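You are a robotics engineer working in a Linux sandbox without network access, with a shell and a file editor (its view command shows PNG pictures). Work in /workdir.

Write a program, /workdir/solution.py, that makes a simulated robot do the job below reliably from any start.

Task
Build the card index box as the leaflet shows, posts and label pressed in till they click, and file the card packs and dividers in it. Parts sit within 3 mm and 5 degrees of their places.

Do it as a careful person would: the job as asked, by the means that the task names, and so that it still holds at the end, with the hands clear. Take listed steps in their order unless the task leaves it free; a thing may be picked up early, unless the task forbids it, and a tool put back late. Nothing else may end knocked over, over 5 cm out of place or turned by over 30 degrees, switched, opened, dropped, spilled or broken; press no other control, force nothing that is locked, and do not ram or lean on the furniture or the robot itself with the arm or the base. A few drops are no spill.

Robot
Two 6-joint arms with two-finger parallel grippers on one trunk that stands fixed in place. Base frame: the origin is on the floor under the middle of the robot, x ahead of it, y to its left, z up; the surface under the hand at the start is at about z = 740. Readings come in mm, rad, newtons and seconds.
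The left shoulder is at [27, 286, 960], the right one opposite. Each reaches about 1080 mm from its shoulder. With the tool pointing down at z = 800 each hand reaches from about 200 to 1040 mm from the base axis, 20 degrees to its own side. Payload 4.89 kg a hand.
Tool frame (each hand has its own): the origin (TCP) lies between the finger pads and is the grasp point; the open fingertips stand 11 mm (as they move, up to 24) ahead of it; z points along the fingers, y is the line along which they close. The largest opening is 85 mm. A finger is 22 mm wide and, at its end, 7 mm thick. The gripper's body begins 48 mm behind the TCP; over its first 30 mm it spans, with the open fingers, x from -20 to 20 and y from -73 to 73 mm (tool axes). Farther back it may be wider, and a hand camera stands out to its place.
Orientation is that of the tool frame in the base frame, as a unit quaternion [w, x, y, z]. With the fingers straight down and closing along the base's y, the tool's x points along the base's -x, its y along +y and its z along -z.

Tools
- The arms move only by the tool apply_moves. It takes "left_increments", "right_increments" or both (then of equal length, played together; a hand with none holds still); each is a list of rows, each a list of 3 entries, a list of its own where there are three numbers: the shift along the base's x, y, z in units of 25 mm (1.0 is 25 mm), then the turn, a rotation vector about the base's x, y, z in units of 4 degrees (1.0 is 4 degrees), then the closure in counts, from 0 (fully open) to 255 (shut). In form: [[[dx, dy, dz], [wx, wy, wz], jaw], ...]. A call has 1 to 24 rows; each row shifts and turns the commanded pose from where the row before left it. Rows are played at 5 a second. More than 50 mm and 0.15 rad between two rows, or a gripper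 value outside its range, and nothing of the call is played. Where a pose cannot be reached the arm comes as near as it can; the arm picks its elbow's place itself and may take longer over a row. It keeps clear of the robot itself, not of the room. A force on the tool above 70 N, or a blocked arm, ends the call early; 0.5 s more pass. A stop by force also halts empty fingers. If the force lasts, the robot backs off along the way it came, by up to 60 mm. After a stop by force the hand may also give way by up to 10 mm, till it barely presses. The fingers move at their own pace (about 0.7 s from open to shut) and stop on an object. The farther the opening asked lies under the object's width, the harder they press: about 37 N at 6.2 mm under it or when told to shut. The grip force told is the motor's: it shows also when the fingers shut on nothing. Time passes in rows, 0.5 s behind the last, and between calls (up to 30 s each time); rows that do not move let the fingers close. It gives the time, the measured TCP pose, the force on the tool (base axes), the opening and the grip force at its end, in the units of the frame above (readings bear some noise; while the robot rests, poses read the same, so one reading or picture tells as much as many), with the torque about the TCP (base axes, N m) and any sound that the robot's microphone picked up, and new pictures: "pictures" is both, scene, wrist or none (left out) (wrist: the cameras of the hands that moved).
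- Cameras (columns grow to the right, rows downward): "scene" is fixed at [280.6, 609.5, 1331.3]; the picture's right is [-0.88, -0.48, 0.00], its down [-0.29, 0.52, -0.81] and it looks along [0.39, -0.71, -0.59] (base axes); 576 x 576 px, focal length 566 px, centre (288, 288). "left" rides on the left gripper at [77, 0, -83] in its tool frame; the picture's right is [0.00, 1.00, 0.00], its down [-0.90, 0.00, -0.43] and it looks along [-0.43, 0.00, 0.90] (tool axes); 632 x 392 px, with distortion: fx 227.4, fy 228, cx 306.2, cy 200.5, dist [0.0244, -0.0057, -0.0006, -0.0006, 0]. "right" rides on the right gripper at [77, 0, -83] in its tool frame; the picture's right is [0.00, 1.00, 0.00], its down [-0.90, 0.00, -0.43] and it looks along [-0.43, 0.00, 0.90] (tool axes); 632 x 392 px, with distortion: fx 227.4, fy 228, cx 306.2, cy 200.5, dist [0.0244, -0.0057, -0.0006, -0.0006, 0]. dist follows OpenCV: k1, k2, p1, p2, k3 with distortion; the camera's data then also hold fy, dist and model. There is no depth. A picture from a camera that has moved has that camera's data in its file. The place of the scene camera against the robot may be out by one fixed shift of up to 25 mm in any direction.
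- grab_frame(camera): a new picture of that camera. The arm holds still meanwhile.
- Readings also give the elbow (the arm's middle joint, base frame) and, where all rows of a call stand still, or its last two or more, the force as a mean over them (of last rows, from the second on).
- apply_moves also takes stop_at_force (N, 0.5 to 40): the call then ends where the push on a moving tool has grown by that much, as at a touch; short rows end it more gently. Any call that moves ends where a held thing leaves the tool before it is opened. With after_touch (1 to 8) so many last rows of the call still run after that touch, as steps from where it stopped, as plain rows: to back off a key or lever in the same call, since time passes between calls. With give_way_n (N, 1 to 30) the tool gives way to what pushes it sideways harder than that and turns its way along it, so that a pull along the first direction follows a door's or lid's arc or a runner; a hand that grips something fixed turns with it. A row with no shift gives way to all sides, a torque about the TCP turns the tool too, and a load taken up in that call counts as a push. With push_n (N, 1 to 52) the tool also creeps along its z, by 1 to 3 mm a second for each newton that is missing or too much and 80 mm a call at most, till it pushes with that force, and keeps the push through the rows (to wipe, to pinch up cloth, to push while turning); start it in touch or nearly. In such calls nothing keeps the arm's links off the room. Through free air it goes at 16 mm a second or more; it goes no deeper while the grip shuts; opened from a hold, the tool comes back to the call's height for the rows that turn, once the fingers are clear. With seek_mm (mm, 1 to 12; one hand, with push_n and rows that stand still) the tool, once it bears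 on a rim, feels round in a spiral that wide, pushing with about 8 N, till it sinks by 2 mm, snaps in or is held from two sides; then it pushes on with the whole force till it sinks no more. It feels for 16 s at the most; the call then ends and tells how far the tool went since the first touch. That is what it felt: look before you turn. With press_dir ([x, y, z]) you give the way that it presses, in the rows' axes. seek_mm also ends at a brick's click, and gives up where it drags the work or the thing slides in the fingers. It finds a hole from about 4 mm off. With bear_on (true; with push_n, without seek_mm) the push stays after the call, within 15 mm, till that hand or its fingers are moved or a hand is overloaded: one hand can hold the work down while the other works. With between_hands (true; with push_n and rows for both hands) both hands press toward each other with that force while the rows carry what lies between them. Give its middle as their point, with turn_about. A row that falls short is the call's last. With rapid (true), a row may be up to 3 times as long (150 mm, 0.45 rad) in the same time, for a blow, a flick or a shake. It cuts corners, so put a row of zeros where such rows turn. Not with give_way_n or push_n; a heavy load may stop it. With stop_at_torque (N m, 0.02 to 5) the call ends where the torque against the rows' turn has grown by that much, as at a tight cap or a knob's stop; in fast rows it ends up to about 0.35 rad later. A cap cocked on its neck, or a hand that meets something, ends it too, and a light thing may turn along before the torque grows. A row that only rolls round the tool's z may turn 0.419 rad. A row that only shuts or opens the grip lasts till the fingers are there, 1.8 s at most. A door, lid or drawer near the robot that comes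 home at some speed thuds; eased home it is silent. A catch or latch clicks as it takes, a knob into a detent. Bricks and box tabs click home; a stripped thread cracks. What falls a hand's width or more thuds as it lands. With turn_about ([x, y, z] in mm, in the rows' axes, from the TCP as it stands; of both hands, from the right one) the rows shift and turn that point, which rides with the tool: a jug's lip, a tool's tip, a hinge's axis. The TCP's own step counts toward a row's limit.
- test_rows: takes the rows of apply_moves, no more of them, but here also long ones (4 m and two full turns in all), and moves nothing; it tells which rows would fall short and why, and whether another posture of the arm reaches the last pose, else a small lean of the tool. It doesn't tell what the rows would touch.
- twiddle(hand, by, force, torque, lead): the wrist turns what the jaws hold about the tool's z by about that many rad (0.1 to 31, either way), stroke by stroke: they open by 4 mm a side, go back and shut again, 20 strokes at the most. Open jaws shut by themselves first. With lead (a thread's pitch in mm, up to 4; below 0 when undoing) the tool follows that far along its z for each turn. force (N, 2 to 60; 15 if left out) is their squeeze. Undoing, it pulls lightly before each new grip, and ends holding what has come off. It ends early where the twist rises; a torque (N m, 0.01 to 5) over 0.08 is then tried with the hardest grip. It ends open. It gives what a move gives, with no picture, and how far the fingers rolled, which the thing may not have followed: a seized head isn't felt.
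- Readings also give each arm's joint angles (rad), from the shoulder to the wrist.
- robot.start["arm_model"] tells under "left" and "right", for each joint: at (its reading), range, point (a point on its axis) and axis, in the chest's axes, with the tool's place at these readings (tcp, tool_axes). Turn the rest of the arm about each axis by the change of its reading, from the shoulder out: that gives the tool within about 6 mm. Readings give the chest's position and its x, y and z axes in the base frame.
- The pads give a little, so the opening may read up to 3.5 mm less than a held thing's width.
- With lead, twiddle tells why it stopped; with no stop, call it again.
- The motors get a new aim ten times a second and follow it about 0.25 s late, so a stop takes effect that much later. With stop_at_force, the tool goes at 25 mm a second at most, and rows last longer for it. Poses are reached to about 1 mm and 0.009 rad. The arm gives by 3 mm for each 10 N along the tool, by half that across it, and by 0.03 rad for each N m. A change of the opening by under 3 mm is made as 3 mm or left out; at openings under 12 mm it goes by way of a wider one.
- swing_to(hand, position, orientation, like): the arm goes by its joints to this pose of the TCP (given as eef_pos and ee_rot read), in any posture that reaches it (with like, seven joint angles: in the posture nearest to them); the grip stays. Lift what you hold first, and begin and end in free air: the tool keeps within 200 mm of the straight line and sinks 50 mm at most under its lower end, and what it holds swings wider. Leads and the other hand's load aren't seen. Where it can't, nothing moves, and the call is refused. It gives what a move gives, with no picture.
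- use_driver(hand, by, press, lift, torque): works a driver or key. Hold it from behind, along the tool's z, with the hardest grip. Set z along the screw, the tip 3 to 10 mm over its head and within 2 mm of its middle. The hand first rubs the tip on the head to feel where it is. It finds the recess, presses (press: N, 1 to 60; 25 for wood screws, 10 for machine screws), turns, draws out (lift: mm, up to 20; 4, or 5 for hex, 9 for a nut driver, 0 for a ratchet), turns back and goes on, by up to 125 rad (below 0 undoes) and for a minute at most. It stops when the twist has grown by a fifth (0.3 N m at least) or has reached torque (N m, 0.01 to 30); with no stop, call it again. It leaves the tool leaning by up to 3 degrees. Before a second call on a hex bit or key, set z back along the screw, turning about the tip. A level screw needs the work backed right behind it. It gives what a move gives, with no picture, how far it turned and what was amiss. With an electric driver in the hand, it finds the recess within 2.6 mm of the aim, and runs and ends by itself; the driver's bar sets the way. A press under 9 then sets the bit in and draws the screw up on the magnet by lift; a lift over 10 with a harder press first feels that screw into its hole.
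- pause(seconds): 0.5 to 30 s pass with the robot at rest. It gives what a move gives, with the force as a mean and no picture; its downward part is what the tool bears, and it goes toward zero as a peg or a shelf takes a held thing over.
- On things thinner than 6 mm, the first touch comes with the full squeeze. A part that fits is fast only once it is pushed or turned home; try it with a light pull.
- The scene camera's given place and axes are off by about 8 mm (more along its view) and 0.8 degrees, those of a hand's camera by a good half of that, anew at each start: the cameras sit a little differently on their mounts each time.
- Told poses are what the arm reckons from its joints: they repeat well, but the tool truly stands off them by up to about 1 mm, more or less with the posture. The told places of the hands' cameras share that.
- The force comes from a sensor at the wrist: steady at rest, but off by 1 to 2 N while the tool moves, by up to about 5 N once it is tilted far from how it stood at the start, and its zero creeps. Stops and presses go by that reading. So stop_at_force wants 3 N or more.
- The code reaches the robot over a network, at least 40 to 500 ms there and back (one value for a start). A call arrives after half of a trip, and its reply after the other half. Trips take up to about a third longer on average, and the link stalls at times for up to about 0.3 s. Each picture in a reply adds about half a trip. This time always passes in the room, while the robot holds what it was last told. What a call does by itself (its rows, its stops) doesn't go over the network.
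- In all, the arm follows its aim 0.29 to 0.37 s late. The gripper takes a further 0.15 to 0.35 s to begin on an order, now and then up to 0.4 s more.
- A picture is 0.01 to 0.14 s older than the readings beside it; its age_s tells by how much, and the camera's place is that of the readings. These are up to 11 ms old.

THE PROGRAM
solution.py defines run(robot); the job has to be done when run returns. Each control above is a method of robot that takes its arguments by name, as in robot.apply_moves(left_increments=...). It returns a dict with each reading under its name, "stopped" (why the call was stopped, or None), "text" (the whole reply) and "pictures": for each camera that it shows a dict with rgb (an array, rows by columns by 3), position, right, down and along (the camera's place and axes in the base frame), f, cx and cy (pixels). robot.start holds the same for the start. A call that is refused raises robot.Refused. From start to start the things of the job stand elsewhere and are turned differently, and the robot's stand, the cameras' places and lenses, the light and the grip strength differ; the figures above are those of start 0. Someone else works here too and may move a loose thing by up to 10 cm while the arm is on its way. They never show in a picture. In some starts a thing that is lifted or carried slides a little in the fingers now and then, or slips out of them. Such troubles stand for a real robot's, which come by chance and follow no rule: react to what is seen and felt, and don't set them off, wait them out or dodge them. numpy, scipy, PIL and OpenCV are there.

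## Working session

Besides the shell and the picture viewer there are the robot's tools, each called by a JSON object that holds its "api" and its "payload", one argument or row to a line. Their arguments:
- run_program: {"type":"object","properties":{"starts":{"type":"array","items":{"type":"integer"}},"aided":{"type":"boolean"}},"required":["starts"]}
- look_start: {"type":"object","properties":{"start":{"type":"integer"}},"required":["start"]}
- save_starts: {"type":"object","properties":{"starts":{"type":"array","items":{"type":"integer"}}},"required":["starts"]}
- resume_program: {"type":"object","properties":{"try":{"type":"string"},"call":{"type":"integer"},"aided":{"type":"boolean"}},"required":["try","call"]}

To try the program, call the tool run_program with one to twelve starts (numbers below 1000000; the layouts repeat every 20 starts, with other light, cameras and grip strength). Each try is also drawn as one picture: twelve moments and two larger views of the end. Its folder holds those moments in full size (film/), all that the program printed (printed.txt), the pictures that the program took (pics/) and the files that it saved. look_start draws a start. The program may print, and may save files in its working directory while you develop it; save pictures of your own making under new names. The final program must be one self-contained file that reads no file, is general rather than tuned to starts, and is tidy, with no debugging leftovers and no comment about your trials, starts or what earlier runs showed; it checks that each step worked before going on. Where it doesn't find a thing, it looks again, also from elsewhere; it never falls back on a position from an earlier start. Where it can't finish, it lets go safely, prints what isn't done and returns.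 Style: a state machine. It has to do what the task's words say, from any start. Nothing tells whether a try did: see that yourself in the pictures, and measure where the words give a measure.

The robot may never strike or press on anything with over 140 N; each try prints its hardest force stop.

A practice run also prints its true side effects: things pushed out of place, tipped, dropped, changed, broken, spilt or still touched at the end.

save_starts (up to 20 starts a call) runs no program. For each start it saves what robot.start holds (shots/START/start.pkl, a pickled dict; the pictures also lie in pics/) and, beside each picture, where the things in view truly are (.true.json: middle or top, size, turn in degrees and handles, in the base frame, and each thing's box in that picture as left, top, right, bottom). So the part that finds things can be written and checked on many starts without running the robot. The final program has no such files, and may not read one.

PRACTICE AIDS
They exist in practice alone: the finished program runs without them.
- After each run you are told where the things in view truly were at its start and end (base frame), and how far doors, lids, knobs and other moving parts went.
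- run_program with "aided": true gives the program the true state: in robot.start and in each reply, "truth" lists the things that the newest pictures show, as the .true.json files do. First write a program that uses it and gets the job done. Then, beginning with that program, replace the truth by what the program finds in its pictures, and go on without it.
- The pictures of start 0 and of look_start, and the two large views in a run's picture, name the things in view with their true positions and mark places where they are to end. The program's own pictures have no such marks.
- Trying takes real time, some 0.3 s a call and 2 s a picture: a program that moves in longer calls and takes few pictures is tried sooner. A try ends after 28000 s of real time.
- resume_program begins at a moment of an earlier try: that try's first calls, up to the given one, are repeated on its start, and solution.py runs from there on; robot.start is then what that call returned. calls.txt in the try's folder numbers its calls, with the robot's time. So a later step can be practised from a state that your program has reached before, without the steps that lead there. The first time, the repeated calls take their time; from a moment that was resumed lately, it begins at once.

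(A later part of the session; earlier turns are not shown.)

```bash
cd /workdir; cat src/c_vision.py src/d_kit.py
```

```text
# --------------------------------------------------------------------------
# Seeing: shapes are fitted to the edges in a hand camera's picture
# --------------------------------------------------------------------------

PROFILE_STEP = 0.5  # pixels between the samples across an edge
SEARCH_CELL = 3.0  # mm between the places tried in a search over the table
FAINTEST_EDGE = 0.02  # change of colour per pixel, as a share of the brightness


def chroma(rgb):
    """Log red and log blue over green: a colour without its brightness."""
    logs = np.log(np.maximum(np.asarray(rgb, np.float32), 0) + 8)
    return logs[..., [0, 2]] - logs[..., [1]]


def has_paint(chromas, paint):
    along = chromas @ paint / length(paint)
    across = chromas @ [-paint[1], paint[0]] / length(paint)
    return (along > 0.4 * length(paint)) & (np.abs(across) < 0.4 * along + 0.02)


class View:
    """A picture, with the camera that took it and the things that may hide others in it."""

    def __init__(self, picture, tool, mount, gap, white, bodies):
        self.rgb = np.asarray(picture["rgb"], np.float32)
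        self.focal = np.array([picture["f"], picture.get("fy", picture["f"])], float)
        self.centre = np.array([picture["cx"], picture["cy"]], float)
        self.distortion = np.array(picture.get("dist", np.zeros(5)), float)
        self.tool, self.camera, self.gap, self.gripper = tool, tool @ mount, gap, gripper_boxes(gap)
        self.white, self.bodies = white, bodies
        self.is_mask = False

    @property
    def eye(self):
        return self.camera[:3, 3]

    def mask(self, paint):
        """The same view, bright where it shows this colour and black elsewhere."""
        chromas = chroma(cv2.GaussianBlur(self.rgb, (0, 0), 0.6)) - self.white
        level = np.clip(chromas @ paint / (paint @ paint) / 0.3 - 1.5, 0, 1) * has_paint(chromas, paint)
        view = copy.copy(self)
        view.rgb, view.is_mask = np.repeat(100 * level[..., None], 3, 2).astype(np.float32), True
        return view

    def project(self, points):
        """Pixels of points in the room, and whether they lie in the picture."""
        local = transform(inverse(self.camera), points)
        depth = np.maximum(local[..., 2], 1.0)
        x, y = np.clip(local[..., 0] / depth, -2, 2), np.clip(local[..., 1] / depth, -2, 2)
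        k1, k2, p1, p2, k3 = self.distortion
        r2 = x * x + y * y
        radial = 1 + r2 * (k1 + r2 * (k2 + r2 * k3))
        pixels = np.stack([x * radial + 2 * p1 * x * y + p2 * (r2 + 2 * x * x),
                           y * radial + p1 * (r2 + 2 * y * y) + 2 * p2 * x * y], -1) * self.focal + self.centre
        limit = np.array(self.rgb.shape[1::-1]) - 5
        return pixels, (local[..., 2] > 20) & np.all((pixels > 4) & (pixels < limit), -1)

    def pixel_rate(self, points, normals):
        """Pixels that each point moves along its normal for a millimetre along the room's axes."""
        pixels = self.project(points)[0]
        return np.stack([((self.project(points + 0.1 * axis)[0] - pixels) * normals).sum(1) * 10
                         for axis in np.eye(3)], 1)

    def rays(self, pixels):
        """Unit vectors in the room along which these pixels look."""
        level = cv2.undistortPoints(((pixels - self.centre) / self.focal).reshape(-1, 1, 2), np.eye(3), self.distortion)
        return unit(np.c_[level[:, 0], np.ones(len(level))] @ self.camera[:3, :3].T)

    def free_share(self, points, pose, boxes, margin):
        """How much of the line of sight to each point is free of the boxes: 1 if all of it."""
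        eye = transform(inverse(pose), self.eye)
        rays = transform(inverse(pose), points) - eye
        rays[np.abs(rays) < 1e-9] = 1e-9
        share = np.ones(len(points))
        for low, high in boxes:
            a, b = (low - margin - eye) / rays, (high + margin - eye) / rays
            enter, leave = np.minimum(a, b).max(1), np.maximum(a, b).min(1)
            share = np.where((enter < leave) & (leave > 0), np.minimum(share, enter), share)
        return share

    def sight(self, points, owner=None, own=True):
        """The same for all that is known to stand in the room."""
        shares = [self.free_share(points, body.pose, body.shape.boxes, -0.1 if body is owner else 0.6)
                  for body in self.bodies if body.known and (own or body is not owner)]
        return np.min([self.free_share(points, self.tool, self.gripper, 1.0), *shares], axis=0)

    def hidden(self, points, owner=None, own=True):
        return self.sight(points, owner, own) < 1

    def colours(self, pixels):
        pixels = pixels.astype(np.float32)
        return cv2.remap(self.rgb, pixels[..., 0], pixels[..., 1], cv2.INTER_CUBIC, borderMode=cv2.BORDER_REPLICATE)

    def paint_share(self, body):
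        """The share of a body's visible area that has its colour."""
        points = transform(body.pose, body.shape.inner)
        pixels, inside = self.project(points)
        inside &= ~self.hidden(points, body, own=False)
        if inside.sum() < 8:
            return 0.0
        return has_paint(chroma(self.colours(pixels[None, inside])[0]) - self.white, body.paint).mean()


class Edges:
    """The colour changes across the visible edges of some bodies, within `reach` pixels."""

    def __init__(self, view, bodies, reach):
        self.view = view
        columns = zip(*(self.visible(body) for body in bodies))
        self.points, tangents, dark, self.expected = (np.concatenate(column) for column in columns)
        pixels = view.project(self.points)[0]
        along = view.project(self.points + 0.2 * tangents)[0] - pixels
        along /= np.maximum(np.linalg.norm(along, axis=1, keepdims=True), 1e-9)
        self.normals = np.c_[-along[:, 1], along[:, 0]]
        self.rate = view.pixel_rate(self.points, self.normals)
        self.offsets = np.arange(-reach - 2, reach + 2.01, PROFILE_STEP)
        self.strength = np.zeros((len(pixels), len(self.offsets)))
        if len(pixels):
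            across = pixels[:, None] + self.normals[:, None] * self.offsets[:, None]
            profile = sum(view.colours(across + step * along[:, None]) for step in (-1, 0, 1)) / 3
            slope = gaussian_filter1d(profile, 1.2, axis=1, order=1, mode="nearest") / PROFILE_STEP
            grey = slope @ [0.3, 0.55, 0.15]
            self.strength = np.sqrt(grey ** 2 + 0.25 * ((slope - grey[..., None]) ** 2).sum(2))
            self.strength[grey * (self.rate * dark).sum(1)[:, None] > 0] = 0
            self.strength /= profile.mean((1, 2))[:, None] + 25

    def visible(self, body):
        shape, pose = body.shape, body.pose
        to_eye = transform(inverse(pose), self.view.eye) - shape.points
        to_eye /= np.linalg.norm(to_eye, axis=1, keepdims=True)
        front1, front2 = (shape.face1 * to_eye).sum(1) > 0, (shape.face2 * to_eye).sum(1) > 0
        outline, flat = front1 != front2, np.all(shape.face1 == shape.face2, 1)
        points = transform(pose, shape.points)
        keep = (front1 | front2) & self.view.project(points)[1] & (np.abs((shape.tangents * to_eye).sum(1)) < 0.985)
        keep[keep] = ~self.view.hidden(points[keep], body)
        dark = shape.dark * (outline | flat)[:, None]
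        if self.view.is_mask:
            keep, dark = keep & outline, shape.face1 + shape.face2
        return (points[keep], shape.tangents[keep] @ pose[:3, :3].T, dark[keep] @ pose[:3, :3].T,
                (outline | shape.marked)[keep])

    def jacobian(self, frame):
        """Pixels that each sample moves for a shift along and a turn about the frame's axes."""
        arms = self.points - frame[:3, 3]
        return np.c_[self.rate @ frame[:3, :3], np.cross(arms, self.rate) @ frame[:3, :3]]

    def peaks(self, reach):
        """For each sample, the offset and the strength of the most likely edge near it."""
        before, here, after = self.strength[:, :-2], self.strength[:, 1:-1], self.strength[:, 2:]
        offsets = self.offsets[1:-1]
        is_peak = (here > before) & (here >= after) & (here > FAINTEST_EDGE) & (np.abs(offsets) <= reach)
        merit = is_peak * np.sqrt(here) * np.exp(-(offsets / reach) ** 2)
        best = np.arange(len(here)), merit.argmax(1)
        bend = np.minimum(before[best] - 2 * here[best] + after[best], -1e-9)
        offset = offsets[best[1]] + PROFILE_STEP * np.clip((before[best] - after[best]) / (2 * bend), -0.5, 0.5)
        return offset, here[best] * is_peak[best]


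def count_edges(views, bodies):
    """How many edge samples the pictures show in place, and how many they should show."""
    found = expected = 0
    for view in views:
        edges = Edges(view, bodies, 1.5)
        offset, strength = edges.peaks(1.5)
        found += np.sum((strength > 0) & (np.abs(offset) < 0.8) & edges.expected)
        expected += edges.expected.sum()
    return found, expected


def support(views, bodies):
    """The share of the expected edge samples that the pictures show in place."""
    found, expected = count_edges(views, bodies)
    return found / (expected + 5)


def scan(view, bodies, moved, spread, centre=np.eye(4)):
    """Moves a body to where the edges agree best, among poses spread about its own."""
    spread = np.asarray(spread, float)
    frame = moved.pose @ centre
    probe = Edges(view, bodies, 0)
    if len(probe.points) < 10:
        return
    reach = min(np.percentile(np.abs(probe.jacobian(frame)) @ spread, 90), 40)
    edges = Edges(view, bodies, math.ceil(reach))
    jacobian = edges.jacobian(frame)[edges.expected]
    merit = edges.strength[edges.expected]
    merit = merit / (merit + 4 * FAINTEST_EDGE)
    cloud = qmc.Sobol(6, seed=0).random(2048) * 2 - 1
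    best = np.zeros(6)
    for scale in (1.0, 0.25):
        blurred = maximum_filter1d(merit, 1 + 2 * round(reach * scale / 8), axis=1)
        steps = np.vstack([best, best + cloud * spread * scale])
        columns = np.rint((steps @ jacobian.T - edges.offsets[0]) / PROFILE_STEP).astype(int)
        scores = blurred[np.arange(len(merit)), np.clip(columns, 0, len(edges.offsets) - 1)].sum(1)
        best = steps[scores.argmax()]
    moved.local = moved.local @ centre @ from_vector(best) @ inverse(centre)


def fit(views, bodies, moved, sigma, spread=None, centre=np.eye(4)):
    """Fits the pose of one body to some pictures, by the edges of all the given bodies.

    `sigma` tells how far the pose may leave what it was, `spread` how far it is first
    searched for; both are in the body's frame, moved to `centre`.  Gives the support."""
    prior = moved.local @ centre
    stiffness = 1 / np.asarray(sigma, float) ** 2
    if spread is not None:
        scan(views[0], bodies, moved, spread, centre)
    for reach in (3.0, 2.0, 1.5, 1.5):
        sets = [Edges(view, bodies, reach) for view in views]
        columns = zip(*((*edges.peaks(reach), edges.expected, edges.jacobian(moved.pose @ centre)) for edges in sets))
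        offset, strength, expected, jacobian = (np.concatenate(column) for column in columns)
        if len(offset) < 10:
            return 0.0
        trust = np.where(expected, 1.0, 0.3) * strength / (strength + 2 * FAINTEST_EDGE)
        drift = to_vector(inverse(prior) @ moved.local @ centre)
        step = np.zeros(6)
        for _ in range(4):
            weight = trust / (1 + ((offset - jacobian @ step) / (0.25 * reach)) ** 2) / 0.6 ** 2
            normal = jacobian.T @ (jacobian * weight[:, None]) + np.diag(stiffness)
            step = np.linalg.solve(normal, jacobian.T @ (weight * offset) - stiffness * drift)
        moved.local = moved.local @ centre @ from_vector(step) @ inverse(centre)
    return support(views, bodies)


def finger_offset(view):
    """How far the middle between the open fingers is seen beside the tool's axis."""
    view = copy.copy(view)
    view.gripper, view.bodies = [], []
    pads = Body("pads", pads_shape(view.gap), local=view.tool)
    fit([view], [pads], pads, (0.5, 2, 1, 1e-4, 1e-4, 1e-4), (0, 1.5, 0, 0, 0, 0))
    return (inverse(view.tool) @ pads.pose)[1, 3]


def search_grid(view):
    """Level points under the camera, SEARCH_CELL apart."""
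    origin = view.eye[:2] + view.camera[:2, 2] * 150
    rows, columns = np.mgrid[-150:150, -150:150] * SEARCH_CELL
    return np.stack([origin[0] + columns, origin[1] + rows, np.zeros(rows.shape)], -1)


def best_poses(grid, scores_by_yaw, count):
    """The level poses with the highest scores, a little apart from each other."""
    best, best_yaw = np.full(grid.shape[:2], -np.inf), np.zeros(grid.shape[:2])
    for yaw, score in scores_by_yaw:
        best_yaw[score > best] = yaw
        best = np.maximum(best, score)
    poses = []
    for _ in range(count):
        row, column = np.unravel_index(best.argmax(), best.shape)
        poses.append(shift(*grid[row, column]) @ turn(z=best_yaw[row, column]))
        best[max(row - 5, 0):row + 6, max(column - 5, 0):column + 6] = -np.inf
    return poses


def outline_matches(view, body, count):
    """Level moves of a body, from the origin, that put its top's outline on edges of its colour."""
    grid = search_grid(view)
    points = grid + transform(body.pose, [0, 0, body.shape.size[2]])
    pixels, inside = view.project(points)
    inside &= view.free_share(points.reshape(-1, 3), view.tool, view.gripper, 4.0).reshape(inside.shape) == 1
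    feature = chroma(view.colours(pixels)) @ body.paint / length(body.paint)
    feature -= 0.7 * np.log(np.maximum(view.colours(pixels).mean(2), 0) + 8)
    slope = np.stack(np.gradient(cv2.GaussianBlur(feature, (0, 0), 1.0))[::-1], -1)
    slope *= (inside / (np.linalg.norm(slope, axis=2) + 0.05))[..., None]
    slope = cv2.GaussianBlur(slope.astype(np.float32), (0, 0), 1.0)

    half = body.shape.size[:2] / 2
    radius = math.ceil(length(half) / SEARCH_CELL) + 3
    y, x = np.mgrid[-radius:radius + 1, -radius:radius + 1] * SEARCH_CELL

    def score(yaw):
        u, v = x * math.cos(yaw) + y * math.sin(yaw), y * math.cos(yaw) - x * math.sin(yaw)
        mask = np.clip(0.5 - np.maximum(np.abs(u) - half[0], np.abs(v) - half[1]) / SEARCH_CELL, 0, 1)
        template = np.stack(np.gradient(mask)[::-1], -1).astype(np.float32)
        return np.pad(cv2.matchTemplate(slope, template, cv2.TM_CCORR), radius)

    return best_poses(grid, ((yaw, score(yaw)) for yaw in np.arange(0, 180, 3) * DEG), count)


def paint_matches(view, bodies, count):
    """Level moves of some bodies, from the origin, that put most of them on their own colours."""
    grid, border = search_grid(view), 80
    chromas = chroma(cv2.GaussianBlur(view.rgb, (0, 0), 0.7)) - view.white
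    samples = []
    for body in bodies:
        mask = cv2.GaussianBlur(has_paint(chromas, body.paint).astype(np.float32), (0, 0), 1.5)
        for point in transform(body.pose, body.shape.inner[:64 // 2 ** (len(bodies) // 3)]):
            pixels, inside = view.project(grid + [0, 0, point[2]])
            layer = cv2.remap(mask, pixels.astype(np.float32), None, cv2.INTER_LINEAR) * inside
            samples.append((point, np.pad(layer, border)))

    def score(yaw):
        total, spin = np.zeros(grid.shape[:2], np.float32), turn(z=yaw)
        for point, layer in samples:
            column, row = np.rint(transform(spin, point)[:2] / SEARCH_CELL).astype(int) + border
            total += layer[row:row + len(total), column:column + len(total)]
        return total

    return best_poses(grid, ((yaw, score(yaw)) for yaw in np.arange(0, 360, 3) * DEG), count)


def solve_mount(samples, mount, table):
    """Hand-eye calibration from pairs of (tool pose, pose of the base in the camera).

    Gives the camera's pose in the tool, the base's pose and the largest misfit in mm."""
    first = samples[-1][0] @ mount @ samples[-1][1]
    base = levelled(first, table)

    def misfits(x):
        cameras = (base @ from_vector(x[6:]) @ inverse(seen) for _, seen in samples)
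        tools = (camera @ inverse(mount @ from_vector(x[:6])) for camera in cameras)
        return np.array([to_vector(inverse(told) @ tool) for (told, _), tool in zip(samples, tools)])

    def residuals(x):
        return np.r_[(misfits(x) / np.repeat([0.25, 0.0015], 3)).ravel(),
                     x / np.r_[6, 6, 6, 0.015, 0.015, 0.015, 50, 50, 1.0, 0.003, 0.003, 1]]

    x = least_squares(residuals, np.zeros(12), x_scale=np.tile(np.repeat([1, 0.005], 3), 2)).x
    worst = np.linalg.norm(misfits(x)[:, :3], axis=1).max()
    return mount @ from_vector(x[:6]), base @ from_vector(x[6:]), worst


# --------------------------------------------------------------------------
# The kit, and the steps of the leaflet
# --------------------------------------------------------------------------

TABLE = 740.0

# Chroma of each colour, against that of the table.
PAINT = {"base": (0.21, -0.11), "post": (0.31, -0.45), "label": (0.2, -0.75), "panel": (0.08, -0.16),
         "green pack": (-0.24, -0.31), "blue pack": (-0.21, 0.23), "pink pack": (0.34, 0.12),
         "green divider": (-0.72, -0.46), "blue divider": (-0.35, 0.65), "red divider": (0.8, 0.0)}


@dataclass(frozen=True)
class Kind:
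    """How the parts of one kind are handled."""
    side: str  # the hand that fetches them
    depth: float  # how far the fingertips reach below the top
    opening: float  # of the fingers on the way to the part
    entry: float  # height over the seat at which the part meets what guides it
    push: float  # N with which it is slid in
    slack: tuple  # by how much its slot in the rack is longer and wider
    sway: float  # how far it may lean in a slot
    lean: float = 0.0  # it goes in leaning forward, which leaves room for the finger behind it
    pitch: float = 0.0  # it goes in with one corner first
    clicks: bool = False


POST = Kind("right", 22, 32, 8, 6, (1.5, 1.5), 0.01, clicks=True)
LABEL = Kind("right", 14, 22, 8, 6, (1.5, 1.0), 0.03, clicks=True)
PANEL = Kind("left", 17, 20, 60, 4, (2.0, 0.6), 0.05)
PACK = Kind("right", 10, 36, 4, 5, (2.0, 2.0), 0.005, lean=7 * DEG)
DIVIDER = Kind("left", 14, 28, 8, 4, (2.0, 0.6), 0.05, pitch=5 * DEG)


class Part(Body):
    """A part, with its slot in a rack and its seat in the base."""

    def __init__(self, name, kind, shape, paint, rack, slot, seat, grip_x=0.0):
        super().__init__(name, shape, np.array(PAINT[paint]), rack, shift(*slot, RACK_FLOOR))
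        self.kind, self.rack, self.slot, self.seat, self.grip_x = kind, rack, self.local, seat, grip_x
        self.done = False
        self.last_seen = None  # its pose before it was lost

    def grips(self):
        """The tool in the part's frame, for the two ways round to hold it from above by its faces."""
        height = self.shape.size[2] - self.kind.depth + fingertip_reach(self.shape.size[1])
        return [shift(self.grip_x, 0, height) @ turn(z=yaw) @ DOWN for yaw in (0, math.pi)]


class Kit:
    def __init__(self):
        self.base = Body("base", base_shape(), np.array(PAINT["base"]))
        self.card_rack = Body("card rack", None)
        self.panel_rack = Body("panel rack", None)
        self.parts = [*self.posts(), self.label(), *self.panels(), *self.cards()]
        for rack, height in ((self.card_rack, 14), (self.panel_rack, 18)):
            rack.shape = rack_shape(height, self.on(rack))
        self.bodies = [self.base, self.card_rack, self.panel_rack, *self.parts]

    def posts(self):
        corners = [(x, y) for y in (POST_BACK, POST_FRONT) for x in (-POST_X, POST_X)]
        for number, (slot_x, (x, y)) in enumerate(zip((-66, -22, 22, 66), corners), 1):
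            yield Part(f"post {number}", POST, post_shape(), "post", self.card_rack, (slot_x, -60),
                       shift(x, y, SOCKET_FLOOR))

    def label(self):
        return Part("label holder", LABEL, label_shape(), "label", self.card_rack, (0, -118),
                    shift(0, LABEL_Y, SOCKET_FLOOR))

    def panels(self):
        middle = (POST_FRONT + POST_BACK) / 2
        for name, span, slot_y, seat in (("back", 141, -126, shift(0, POST_BACK, BASE_TOP)),
                                         ("front", 141, -42, shift(0, POST_FRONT, BASE_TOP)),
                                         ("left", 115, -84, shift(-POST_X, middle, BASE_TOP) @ turn(z=90 * DEG)),
                                         ("right", 115, 0, shift(POST_X, middle, BASE_TOP) @ turn(z=-90 * DEG))):
            yield Part(f"{name} panel", PANEL, panel_shape(span), "panel", self.panel_rack,
                       (0, slot_y), seat)

    def cards(self):
        """From the back to the front: a pack, then the divider before it."""
        for row, (pack, divider) in enumerate((("green", "green"), ("blue", "blue"), ("pink", "red"))):
            pack, divider, tab = f"{pack} pack", f"{divider} divider", 42 * (1 - row)
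            yield Part(pack, PACK, pack_shape(), pack, self.card_rack, (0, 2 + 56 * row),
                       shift(0, BAY_Y[row], BAY_FLOOR), grip_x=42 if row == 2 else 0)
            yield Part(divider, DIVIDER, divider_shape(tab), divider, self.panel_rack, (0, 126 - 42 * row),
                       shift(0, SLIT_Y[row], SOCKET_FLOOR), grip_x=tab)

    def on(self, holder):
        return [part for part in self.parts if part.parent is holder]
```

```bash
cd /workdir; cat src/e_hand.py src/f_finding.py
```

```text
# --------------------------------------------------------------------------
# The hands
# --------------------------------------------------------------------------

FAST, CAREFUL, GENTLE = 40.0, 12.0, 0.7  # mm for each row
ROW_TURN = 0.12  # rad for each row
SIDE_STIFFNESS = 6.7  # N for each mm that the arm gives across the tool
JAW_GAPS, JAW_COUNTS = (0, 2.8, 8.4, 18.5, 28.3, 45.1, 65.2, 85.1), (255, 245, 230, 200, 170, 120, 60, 0)
WIDEST = 85.0

ARM_AXIS = (60.0, 420.0, 960.0)  # where the left arm swivels, at the height of its shoulder
WRIST_BEHIND, WRIST_ASIDE, WRIST_LINK, ARM_REACH = 242.0, 134.0, 100.0, 810.0
ROLL_LIMIT = 170 * DEG

TRAVEL_HEIGHT = 975.0  # of the TCP: whatever it holds clears all things on the table
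PARKING = (600.0, 420.0, 1120.0)
CLEAR_SIGHT = 12 * DEG  # the camera's free line of sight, from the tool's z toward the fingers


class Trouble(Exception):
    """The job cannot go on."""


class Slipped(Exception):
    """The part has left the fingers."""


def camera_pose(picture):
    pose = shift(*picture["position"])
    pose[:3, :3] = Rotation.from_matrix(np.c_[picture["right"], picture["down"], picture["along"]]).as_matrix()
    return pose


class Hand:
    """One arm with its gripper and its camera."""

    def __init__(self, robot, side, kit):
        self.robot, self.side, self.kit = robot, side, kit
        self.sign = 1 if side == "left" else -1
        self.clicked = False
        self.holding = 0.0  # the width of what the fingers hold
        self.take(robot.start)
        self.aim, self.jaw = self.pose, 0
        self.told_mount = self.mount = inverse(self.pose) @ camera_pose(robot.start["pictures"][side])
        self.white = np.zeros(2)

    def take(self, reply):
        w, x, y, z = reply[f"{self.side}_ee_rot"]
        self.pose = shift(*reply[f"{self.side}_eef_pos"])
        self.pose[:3, :3] = Rotation.from_quat([x, y, z, w]).as_matrix()
        self.force = np.array(reply.get(f"{self.side}_mean force", reply[f"{self.side}_wrist_force"]), float)
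        self.gap = reply[f"{self.side}_finger_gap"]
        self.reply = reply
        self.clicked |= "snap" in reply.get("heard", "")

    # ---- what the arm can reach

    def wrist(self, pose):
        """Where the wrist is from the arm's axis, and the level direction in which the arm stretches."""
        wrist = transform(pose, [0, 0, -WRIST_BEHIND]) - np.multiply(ARM_AXIS, [1, self.sign, 1])
        swivel = self.sign * math.asin(min(WRIST_ASIDE / length(wrist[:2]), 1))
        return wrist, unit(turn(z=swivel)[:3, :2] @ wrist[:2])

    def overreach(self, pose):
        """How far a tool pose has to move toward the arm's axis to be within reach."""
        wrist, outward = self.wrist(pose)
        link = WRIST_LINK * unit([-pose[2, 2], pose[:3, 2] @ outward])
        farthest = math.hypot(math.sqrt(max(ARM_REACH ** 2 - (wrist[2] - link[1]) ** 2, 0)) + link[0], WRIST_ASIDE)
        return unit([*wrist[:2], 0]) * min(farthest - length(wrist[:2]), 0)

    def roll(self, pose):
        """The angle of the last joint."""
        unrolled = np.cross(np.cross(EZ, self.wrist(pose)[1]), pose[:3, 2])
        return math.atan2(-unrolled @ pose[:3, 1], unrolled @ pose[:3, 0])

    def reaches(self, pose):
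        return abs(self.roll(pose)) < ROLL_LIMIT and not self.overreach(pose).any()

    # ---- moving

    def rows_to(self, target, speed):
        """Rows from the aim to the target: in a straight line, as far as that is within reach."""
        start, rows = self.aim, []
        step = target[:3, 3] - start[:3, 3]
        spin = Rotation.from_matrix(target[:3, :3] @ start[:3, :3].T).as_rotvec()
        count = max(1, math.ceil(length(step) / speed), math.ceil(length(spin) / ROW_TURN))
        for share in np.arange(1, count + 1) / count:
            pose = turn(*spin * share) @ start
            pose[:3, 3] = start[:3, 3] + step * share
            pose[:3, 3] += self.overreach(pose)
            stride = pose[:3, 3] - self.aim[:3, 3]
            parts = max(1, math.ceil(length(stride) / 48))
            rows += [[(stride / parts / 25).tolist(), (spin / count / parts / (4 * DEG)).tolist(), self.jaw]] * parts
            self.aim = pose
        return rows

    def still(self, count):
        return [[[0, 0, 0], [0, 0, 0], self.jaw]] * count

    def play(self, rows, **options):
        """Plays rows, and tells whether they ran to their end."""
        for first in range(0, len(rows), 24):
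            self.take(self.robot.apply_moves(**{f"{self.side}_increments": rows[first:first + 24]}, **options))
            stopped = self.reply["stopped"] or "out of reach" * ("out of reach" in self.reply["text"])
            if stopped or "push_n" in options:
                self.aim = self.pose
            if self.holding and (self.gap < self.holding / 2 or "left the tool" in stopped):
                self.holding = 0.0
                raise Slipped
            if stopped:
                return False
        return True

    def move(self, *targets, speed=FAST, **options):
        return self.play([row for target in targets for row in self.rows_to(target, speed)], **options)

    def home_in(self, target, speed):
        """Moves to the target, and makes up for what the arm falls short of it."""
        self.move(target, speed=speed)
        for _ in range(3):
            error = target[:3, 3] - self.pose[:3, 3]
            if np.all(np.abs(error @ target[:3, :3]) < (1.2, 0.5, 0.7)):
                break
            self.move(shift(*error) @ self.aim, speed=speed)

    def travel(self, target, height=TRAVEL_HEIGHT):
        """Up, across and down, with the last joint turning the way that is free."""
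        start, end = (shift(z=max(height - pose[2, 3], 0)) @ pose for pose in (self.aim, target))
        middle = shift(*(start[:3, 3] + end[:3, 3]) / 2) @ DOWN
        middle = middle @ turn(z=(self.roll(start) + self.roll(end)) / 2 - self.roll(middle))
        step = to_vector(inverse(self.aim) @ target)
        way = [start, middle, end] if length(step[:2]) > 20 or length(step[3:]) > 0.2 else []
        if not self.move(*way, target):
            raise Trouble(f"the {self.side} arm was stopped on its way")

    def park(self):
        self.travel(shift(PARKING[0], PARKING[1] * self.sign, PARKING[2]) @ DOWN)

    # ---- gripping

    def set_opening(self, gap):
        self.jaw = int(round(np.interp(gap, JAW_GAPS, JAW_COUNTS)))

    def open_to(self, gap):
        self.holding = 0.0
        self.set_opening(gap)
        self.play(self.still(4))

    def close_on(self, width):
        """Shuts the fingers, and tells whether they hold something of this width."""
        self.open_to(0)
        if max(width - 3.5, width / 2) < self.gap < width + 1.5:
            self.holding = self.gap
        return bool(self.holding)

    # ---- looking

    def facing(self, point, distance, tool):
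        """The tool pose, turned like `tool`, from which the camera has a free sight of a point."""
        sight = self.mount[:3, 3] + distance * np.array([-math.sin(CLEAR_SIGHT), 0, math.cos(CLEAR_SIGHT)])
        return shift(*(point - transform(tool, sight))) @ tool

    def look(self):
        self.play(self.still(1), pictures="wrist")
        picture = self.reply["pictures"][self.side]
        self.aim = self.pose = camera_pose(picture) @ inverse(self.told_mount)
        return View(picture, self.pose, self.mount, self.gap, self.white, self.kit.bodies)


# --------------------------------------------------------------------------
# Finding the things that stand on the table
# --------------------------------------------------------------------------

SURVEY_PLACES = ((650, 0), (740, 0), (560, 0), (650, 130), (650, -130))
SURVEY_DISTANCE = 400.0
CALIBRATION_VIEWS = ((0, 0), (85, 18), (85, -12), (0, 18), (-85, -12), (-85, 18))  # yaw and tilt, degrees

# How far a pose may be off: shifts along and turns about the thing's x, y and z
ON_TABLE = (20, 20, 0.05, 0.0002, 0.0002, 0.2)
ANYHOW = (10, 10, 10, 0.2, 0.2, 0.2)
UNCALIBRATED = (20, 20, 10, 0.03, 0.03, 0.2)
CLOSE = (2, 2, 1, 0, 0, 0.015)
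NEAR = (8, 8, 3, 0, 0, 0.05)
WIDE = (14, 14, 8, 0, 0, 0.06)
IN_HAND = (0.4, 0.05, 0.02, 0.0005, 0.002, 0.0005)


def track(view, kit, holder):
    """Fits a thing that stands on the table to a new picture, and tells whether it is there."""
    before, results = holder.local, []
    bodies = [holder] + [part for part in kit.on(holder) if part.kind.sway < 0.04]
    for spread, handicap in ((CLOSE, 0.0), (NEAR, 0.05)):
        holder.local = levelled(before, TABLE)
        results.append((fit([view], bodies, holder, ON_TABLE, spread) - handicap, holder.local))
    edges, best = max(results, key=lambda result: result[0])
    found = edges > (0.55 if holder is kit.base else 0.45)
    holder.local = best if found else before
    return found


def search_view(view, kit, holder):
    """Searches a whole picture for a thing that stands on the table, with all that it holds."""
    before, holder.local = holder.local, shift(z=TABLE)
    bodies = [holder] + kit.on(holder)
    painted = [body for body in bodies if body.paint is not None]
    if holder is kit.base:
        moves = [move @ turn(z=quarter * 90 * DEG) for move in outline_matches(view, holder, 2)
                 for quarter in range(4)]
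    else:
        moves = paint_matches(view, [body for body in painted if length(body.paint) > 0.3], 3)
    results = []
    for move in moves:
        holder.local = move @ shift(z=TABLE)
        edges = fit([view], bodies, holder, (20, 20, 5, 0.01, 0.01, 0.2), WIDE)
        results.append((edges + np.mean([view.paint_share(body) for body in painted]), edges, holder.local))
    score, edges, best = max(results, key=lambda result: result[0])
    found = edges > (0.75 if holder is kit.base else 0.5) and score > 1.1
    holder.local = levelled(best, TABLE) if found else before
    return found


def search(hand, holder):
    """Looks over the table from one place after another, and tells whether the thing was found."""
    across = 0 if holder is hand.kit.base else 220 * hand.sign
    if not hand.holding:
        hand.set_opening(WIDEST)
    for x, y in SURVEY_PLACES:
        hand.travel(hand.facing([x, across + y, TABLE], SURVEY_DISTANCE, turn(y=CLEAR_SIGHT) @ DOWN))
        view = hand.look()
        if not hand.white.any():
            hand.white = view.white = np.median(chroma(view.rgb[:len(view.rgb) // 2]), axis=(0, 1))
        if search_view(view, hand.kit, holder):
            return True
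    return False


def calibrate_camera(hand):
    """Measures how the camera sits on the hand, by looking at the base from several sides."""
    base, samples, views = hand.kit.base, [], []
    for yaw, tilt in CALIBRATION_VIEWS:
        target = hand.facing(transform(base.pose, [0, 0, BASE_TOP]), 190, turn(z=yaw * DEG) @ turn(y=tilt * DEG) @ DOWN)
        if samples:
            hand.move(target)
        else:
            hand.travel(target)
        view = hand.look()
        base.local = levelled(base.pose, TABLE)
        if fit([view], [base], base, UNCALIBRATED, WIDE) < 0.7:
            return False
        samples.append((view.tool, inverse(view.camera) @ base.pose))
        hand.mount, base.local, misfit = solve_mount(samples, hand.told_mount, TABLE)
        if misfit > 0.8:
            return False
        views.append(view)
    for view in views:
        view.camera = view.tool @ hand.mount
    hand.mount = shift(y=-np.median([finger_offset(view) for view in views])) @ hand.mount
    return True


def stands_in_place(view, part):
    """Fits a part that stands in a slot, and tells whether it is there."""
    sway, play = part.kind.sway, part.kind.slack[0] / 2
    edges = fit([view], [part], part, (play, 1, 0.02, sway, 0.0002, 0.01), (play, 2, 0, 1.2 * sway, 0, 0.01))
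    return edges > 0.6 or (edges > 0.4 and part.kind is not PANEL and view.paint_share(part) > 0.6)


def lean_of(view, divider):
    """How far a divider leans back in its slit, by the outline of its colour."""
    mask, rim, results = view.mask(divider.paint), shift(z=divider.kind.entry), []
    for lean in np.arange(-7, 7.1, 0.25) * DEG:
        divider.local = divider.seat @ rim @ shift(y=SLIT_PLAY * np.sign(lean)) @ turn(x=-lean) @ inverse(rim)
        results.append((support([view, mask], [divider]), lean, divider.local))
    _, lean, divider.local = max(results, key=lambda result: result[0])
    return lean
```

```bash
cd /workdir; cat src/g_locating.py
```

```text
# --------------------------------------------------------------------------
# Locating a part that has fallen, however it lies
# --------------------------------------------------------------------------

DIRECTIONS = 12  # into which the edges in a picture are sorted
HEIGHTS = TABLE + np.arange(0, 150, 2.0)  # at which an edge of a fallen part may be
FAR = 1000.0
EVEN = 0.6  # speaks neither for nor against a part: where the picture is burnt out, or on a label's card
FLIPS = (np.eye(4), turn(x=math.pi), turn(y=math.pi), turn(z=math.pi))


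class Clues:
    """What a picture shows of a lost part: its colour, and edges that no known thing explains."""

    def __init__(self, view, part):
        self.view = view
        rgb = cv2.GaussianBlur(view.rgb, (0, 0), 0.8)
        chromas, brightness = chroma(rgb) - view.white, rgb.mean(2)
        pale = (np.linalg.norm(chromas, axis=2) < 0.3) & (brightness > 0.55 * np.median(brightness))
        painted = pale if part.kind is PANEL else has_paint(chromas, part.paint)
        unsure = (rgb.max(2) > 240) | (pale & maximum_filter(painted, 31) & (part.kind is LABEL))
        self.painted = np.maximum(painted, EVEN * unsure)
        rows, columns = np.mgrid[:rgb.shape[0]:2, :rgb.shape[1]:2] + 0.5
        ends = view.eye + FAR * view.rays(np.c_[columns.ravel(), rows.ravel()])
        self.depth = FAR * view.sight(ends).reshape(rows.shape)

        down, right = np.gradient(rgb, axis=(0, 1)) / (brightness[..., None] + 25)
        doubled = ((right + 1j * down) ** 2).mean(2)
        strength = np.abs(doubled) / (np.abs(doubled) + (1.5 * FAINTEST_EDGE) ** 2)
        angles = np.arange(DIRECTIONS) * math.pi / DIRECTIONS
        self.edges = np.array([strength * np.cos(np.angle(doubled) / 2 - angle) ** 24 for angle in angles])
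        known = Edges(view, [body for body in view.bodies if body.known], 0)
        explained = np.zeros(self.edges.shape, bool)
        explained[(self.direction(known.normals), *self.cells(view.project(known.points)[0]))] = True
        self.edges *= ~maximum_filter(explained, (3, 5, 5), mode="wrap")

    @staticmethod
    def direction(normals):
        return np.rint(np.arctan2(normals[..., 1], normals[..., 0]) * DIRECTIONS / math.pi).astype(int) % DIRECTIONS

    def cells(self, pixels):
        return tuple(np.clip(np.rint(pixels[..., 1 - axis]).astype(int), 0, self.painted.shape[axis] - 1)
                     for axis in (0, 1))

    def in_sight(self, points):
        pixels, inside = self.view.project(points)
        rows, columns = self.cells(pixels)
        free = np.linalg.norm(points - self.view.eye, axis=-1) < self.depth[rows // 2, columns // 2] + 3
        return pixels, inside & free

    def edge_score(self, starts, ends):
        """For lines in the room: their length in pixels that lies on edges, less that which does not."""
        shares = (np.arange(6)[:, None] + 0.5) / 6
        pixels, seen = self.in_sight(starts[..., None, :] + (ends - starts)[..., None, :] * shares)
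        along = pixels[..., -1:, :] - pixels[..., :1, :]
        found = self.edges[(self.direction(along[..., ::-1] * [-1, 1]), *self.cells(pixels))]
        return ((found - 0.25) * seen * np.linalg.norm(along, axis=-1)).sum(-1) / 5

    def paint_score(self, points):
        pixels, seen = self.in_sight(points)
        return ((self.painted[self.cells(pixels)] - EVEN) * seen).mean(-1)

    def segments(self):
        """The longest straight, unexplained edges that have the part's colour on one side."""
        pictures = (16 * np.sqrt(self.view.rgb.mean(2)), cv2.GaussianBlur(self.painted * 100.0, (0, 0), 1.0))
        found = (cv2.createLineSegmentDetector().detect(picture.astype(np.uint8))[0] for picture in pictures)
        results = []
        for a, b in (line.reshape(2, 2) for lines in found if lines is not None for line in lines):
            pixels, normal = np.linspace(a, b, 12), unit((b - a)[::-1] * [-1, 1])
            painted = max(self.painted[self.cells(pixels + side * normal)].mean() for side in (-2, 2))
            fresh = self.edges[(self.direction(normal), *self.cells(pixels))].mean()
            if length(b - a) > 12 and painted > 0.5 and fresh > 0.3:
                results.append((length(b - a) * fresh, np.array([a, b], float)))
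        return [ends for _, ends in sorted(results, key=lambda result: -result[0])[:20]]


def lines_in_room(clues, longest):
    """Gives each segment of each picture the heights at which the other pictures show it, too."""
    results = []
    for own in clues:
        for segment in own.segments():
            first, second = (own.view.eye + np.outer((HEIGHTS - own.view.eye[2]) / min(ray[2], -0.1), ray)
                             for ray in own.view.rays(segment))
            i, j = np.nonzero(np.linalg.norm(first[:, None] - second, axis=2) < longest + 3)
            if len(i):
                scores = sum(other.edge_score(first[i], second[j]) for other in clues if other is not own)
                results.append((scores.max(), first[i[scores.argmax()]], second[j[scores.argmax()]]))
    return [(a, b) for _, a, b in sorted(results, key=lambda result: -result[0])[:24]]


def boxes_along(a, b, size):
    """The frames of all boxes of this size that have a corner at a, and an edge that runs through b."""
    along = unit(b - a)
    across = unit(np.cross(along, [0.36, 0.48, 0.8]))
    rolls = Rotation.from_rotvec(np.outer(np.arange(0, 360, 4) * DEG, along)).as_matrix()
    frames = rolls @ np.c_[along, across, np.cross(along, across)]
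    for axis in np.flatnonzero(size > length(b - a) - 4):
        for side in (-1, 1):
            poses = np.tile(np.eye(4), (len(frames), 1, 1))
            poses[:, :3, :3] = np.roll(frames, axis, axis=2)
            poses[:, :3, 3] = a + poses[:, :3, :3] @ (np.roll([1, 1, side], axis) * size / 2)
            yield from poses


def box_scores(clues, poses, size):
    """How well boxes of this size, with their middles at these poses, agree with the pictures."""
    def placed(points):
        return np.einsum("nij,mj->nmi", poses[:, :3, :3], points) + poses[:, None, :3, 3]

    faces = np.array([np.roll([0, a, b], axis) for axis in range(3) for a in (-1, 1) for b in (-1, 1)])
    starts, ends = (placed((faces + end * (faces == 0)) * size / 2) for end in (-1, 1))
    inner = placed((qmc.Sobol(3, seed=0).random(16) - 0.5) * size * 0.8)
    scores = 0.0
    for each in clues:
        eye = np.einsum("nij,ni->nj", poses[:, :3, :3], each.view.eye - poses[:, :3, 3])
        fronts = (eye[:, None] * faces > size / 2).sum(2)
        edges = each.edge_score(starts, ends)
        scores += (edges * (fronts == 1) + 0.3 * np.maximum(edges, 0) * (fronts == 2)).sum(1)
        scores += size.sum() * each.paint_score(inner)
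    return scores


def is_possible(part, bodies):
    """Whether the part, as it is thought to lie, leaves the table and the other parts their room."""
    points = transform(part.pose, part.shape.inner)
    others = (body for body in bodies if isinstance(body, Part) and body.known and body is not part)
    shares = [np.mean(body.shape.distance(transform(inverse(body.pose), points)) < 3) for body in others]
    return max(shares, default=0) < 0.5 and points[:, 2].min() > TABLE - 2


def refinements(views, part, pose):
    """Fits the part, starting from a box at this pose: each way round, and also lying level."""
    middle = shift(*part.shape.middle)
    for flip in FLIPS[:{DIVIDER: 4, LABEL: 2}.get(part.kind, 1)]:
        part.local = pose @ flip @ inverse(middle)
        yield fit(views, [part], part, ANYHOW, centre=middle), 1.0
        axis = np.abs(part.pose[2, :3]).argmax()
        tilt = np.cross(part.pose[2, :3], np.eye(3)[axis] * np.sign(part.pose[2, axis]))
        if length(tilt) < 0.25:
            part.local = part.pose @ middle @ turn(*-tilt) @ inverse(middle)
            sigma = np.r_[ANYHOW[:3], np.where(np.arange(3) == axis, ANYHOW[3], 1e-4)]
            yield fit(views, [part], part, sigma, centre=middle), 1.1


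def locate_in(views, part):
    """Searches some pictures for a part in any pose, and tells whether it was found."""
    part.parent, part.local = None, None
    clues, size = [Clues(view, part) for view in views], part.shape.core
    poses = np.array([pose for line in lines_in_room(clues, size.max()) for a, b in (line, line[::-1])
                      for pose in boxes_along(a, b, size)]).reshape(-1, 4, 4)
    scores, results = box_scores(clues, poses, size), [(0.0, None)]
    for _ in range(min(14, len(poses))):
        pose = poses[scores.argmax()]
        scores[np.linalg.norm(poses[:, :3, 3] - pose[:3, 3], axis=1) < 4] = -np.inf
        for edges, likelihood in refinements(views, part, pose):
            paint = np.mean([each.paint_score(transform(part.pose, part.shape.inner)) for each in clues])
            if edges > 0.55 and paint > -0.05 and is_possible(part, views[0].bodies):
                found, expected = count_edges(views, [part])
                score = box_scores(clues, (part.pose @ shift(*part.shape.middle))[None], size)[0]
                results.append((likelihood * (score + (2 * found - expected) * part.shape.spacing), part.local))
    part.local = max(results, key=lambda result: result[0])[1]
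    return part.known


def line_contrast(views, part, height):
    """How strongly the part's faces are lined at this height."""
    contrasts = [0.0]
    for view in views:
        side = np.sign(transform(inverse(part.pose), view.eye)[1])
        x, z = np.meshgrid(np.linspace(-0.42, 0.42, 48) * part.shape.size[0], height + np.arange(-2.5, 2.6), indexing="ij")
        points = transform(part.pose, np.c_[x.ravel(), np.full(x.size, side * part.shape.size[1] / 2), z.ravel()])
        pixels, inside = view.project(points)
        seen = (inside & ~view.hidden(points, part, own=False)).reshape(8, -1).all(1)
        strips = np.log(np.maximum(view.colours(pixels[None]).mean(2), 0) + 8).reshape(8, 6, -1).mean(1)
        contrasts += np.abs(np.diff(strips[seen], 2)).mean(1).tolist()
    return np.median(contrasts)


def set_right_way_up(views, part):
    """Of the poses in which the part looks alike, takes the one that is its own."""
    middle = shift(*part.shape.middle)
    flipped = part.pose @ middle @ turn(x=math.pi) @ inverse(middle)
    if abs(part.pose[2, 2]) > 0.7:
        flip = part.pose[2, 2] < 0 and part.kind is not DIVIDER
    elif part.shape.line:
        flip = line_contrast(views, part, part.shape.size[2] - part.shape.line) > line_contrast(views, part, part.shape.line)
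    else:
        fall = part.last_seen[:2, 3]
        flip = part.kind is POST and length(flipped[:2, 3] - fall) < length(part.pose[:2, 3] - fall)
    part.local = flipped if flip else part.pose
```

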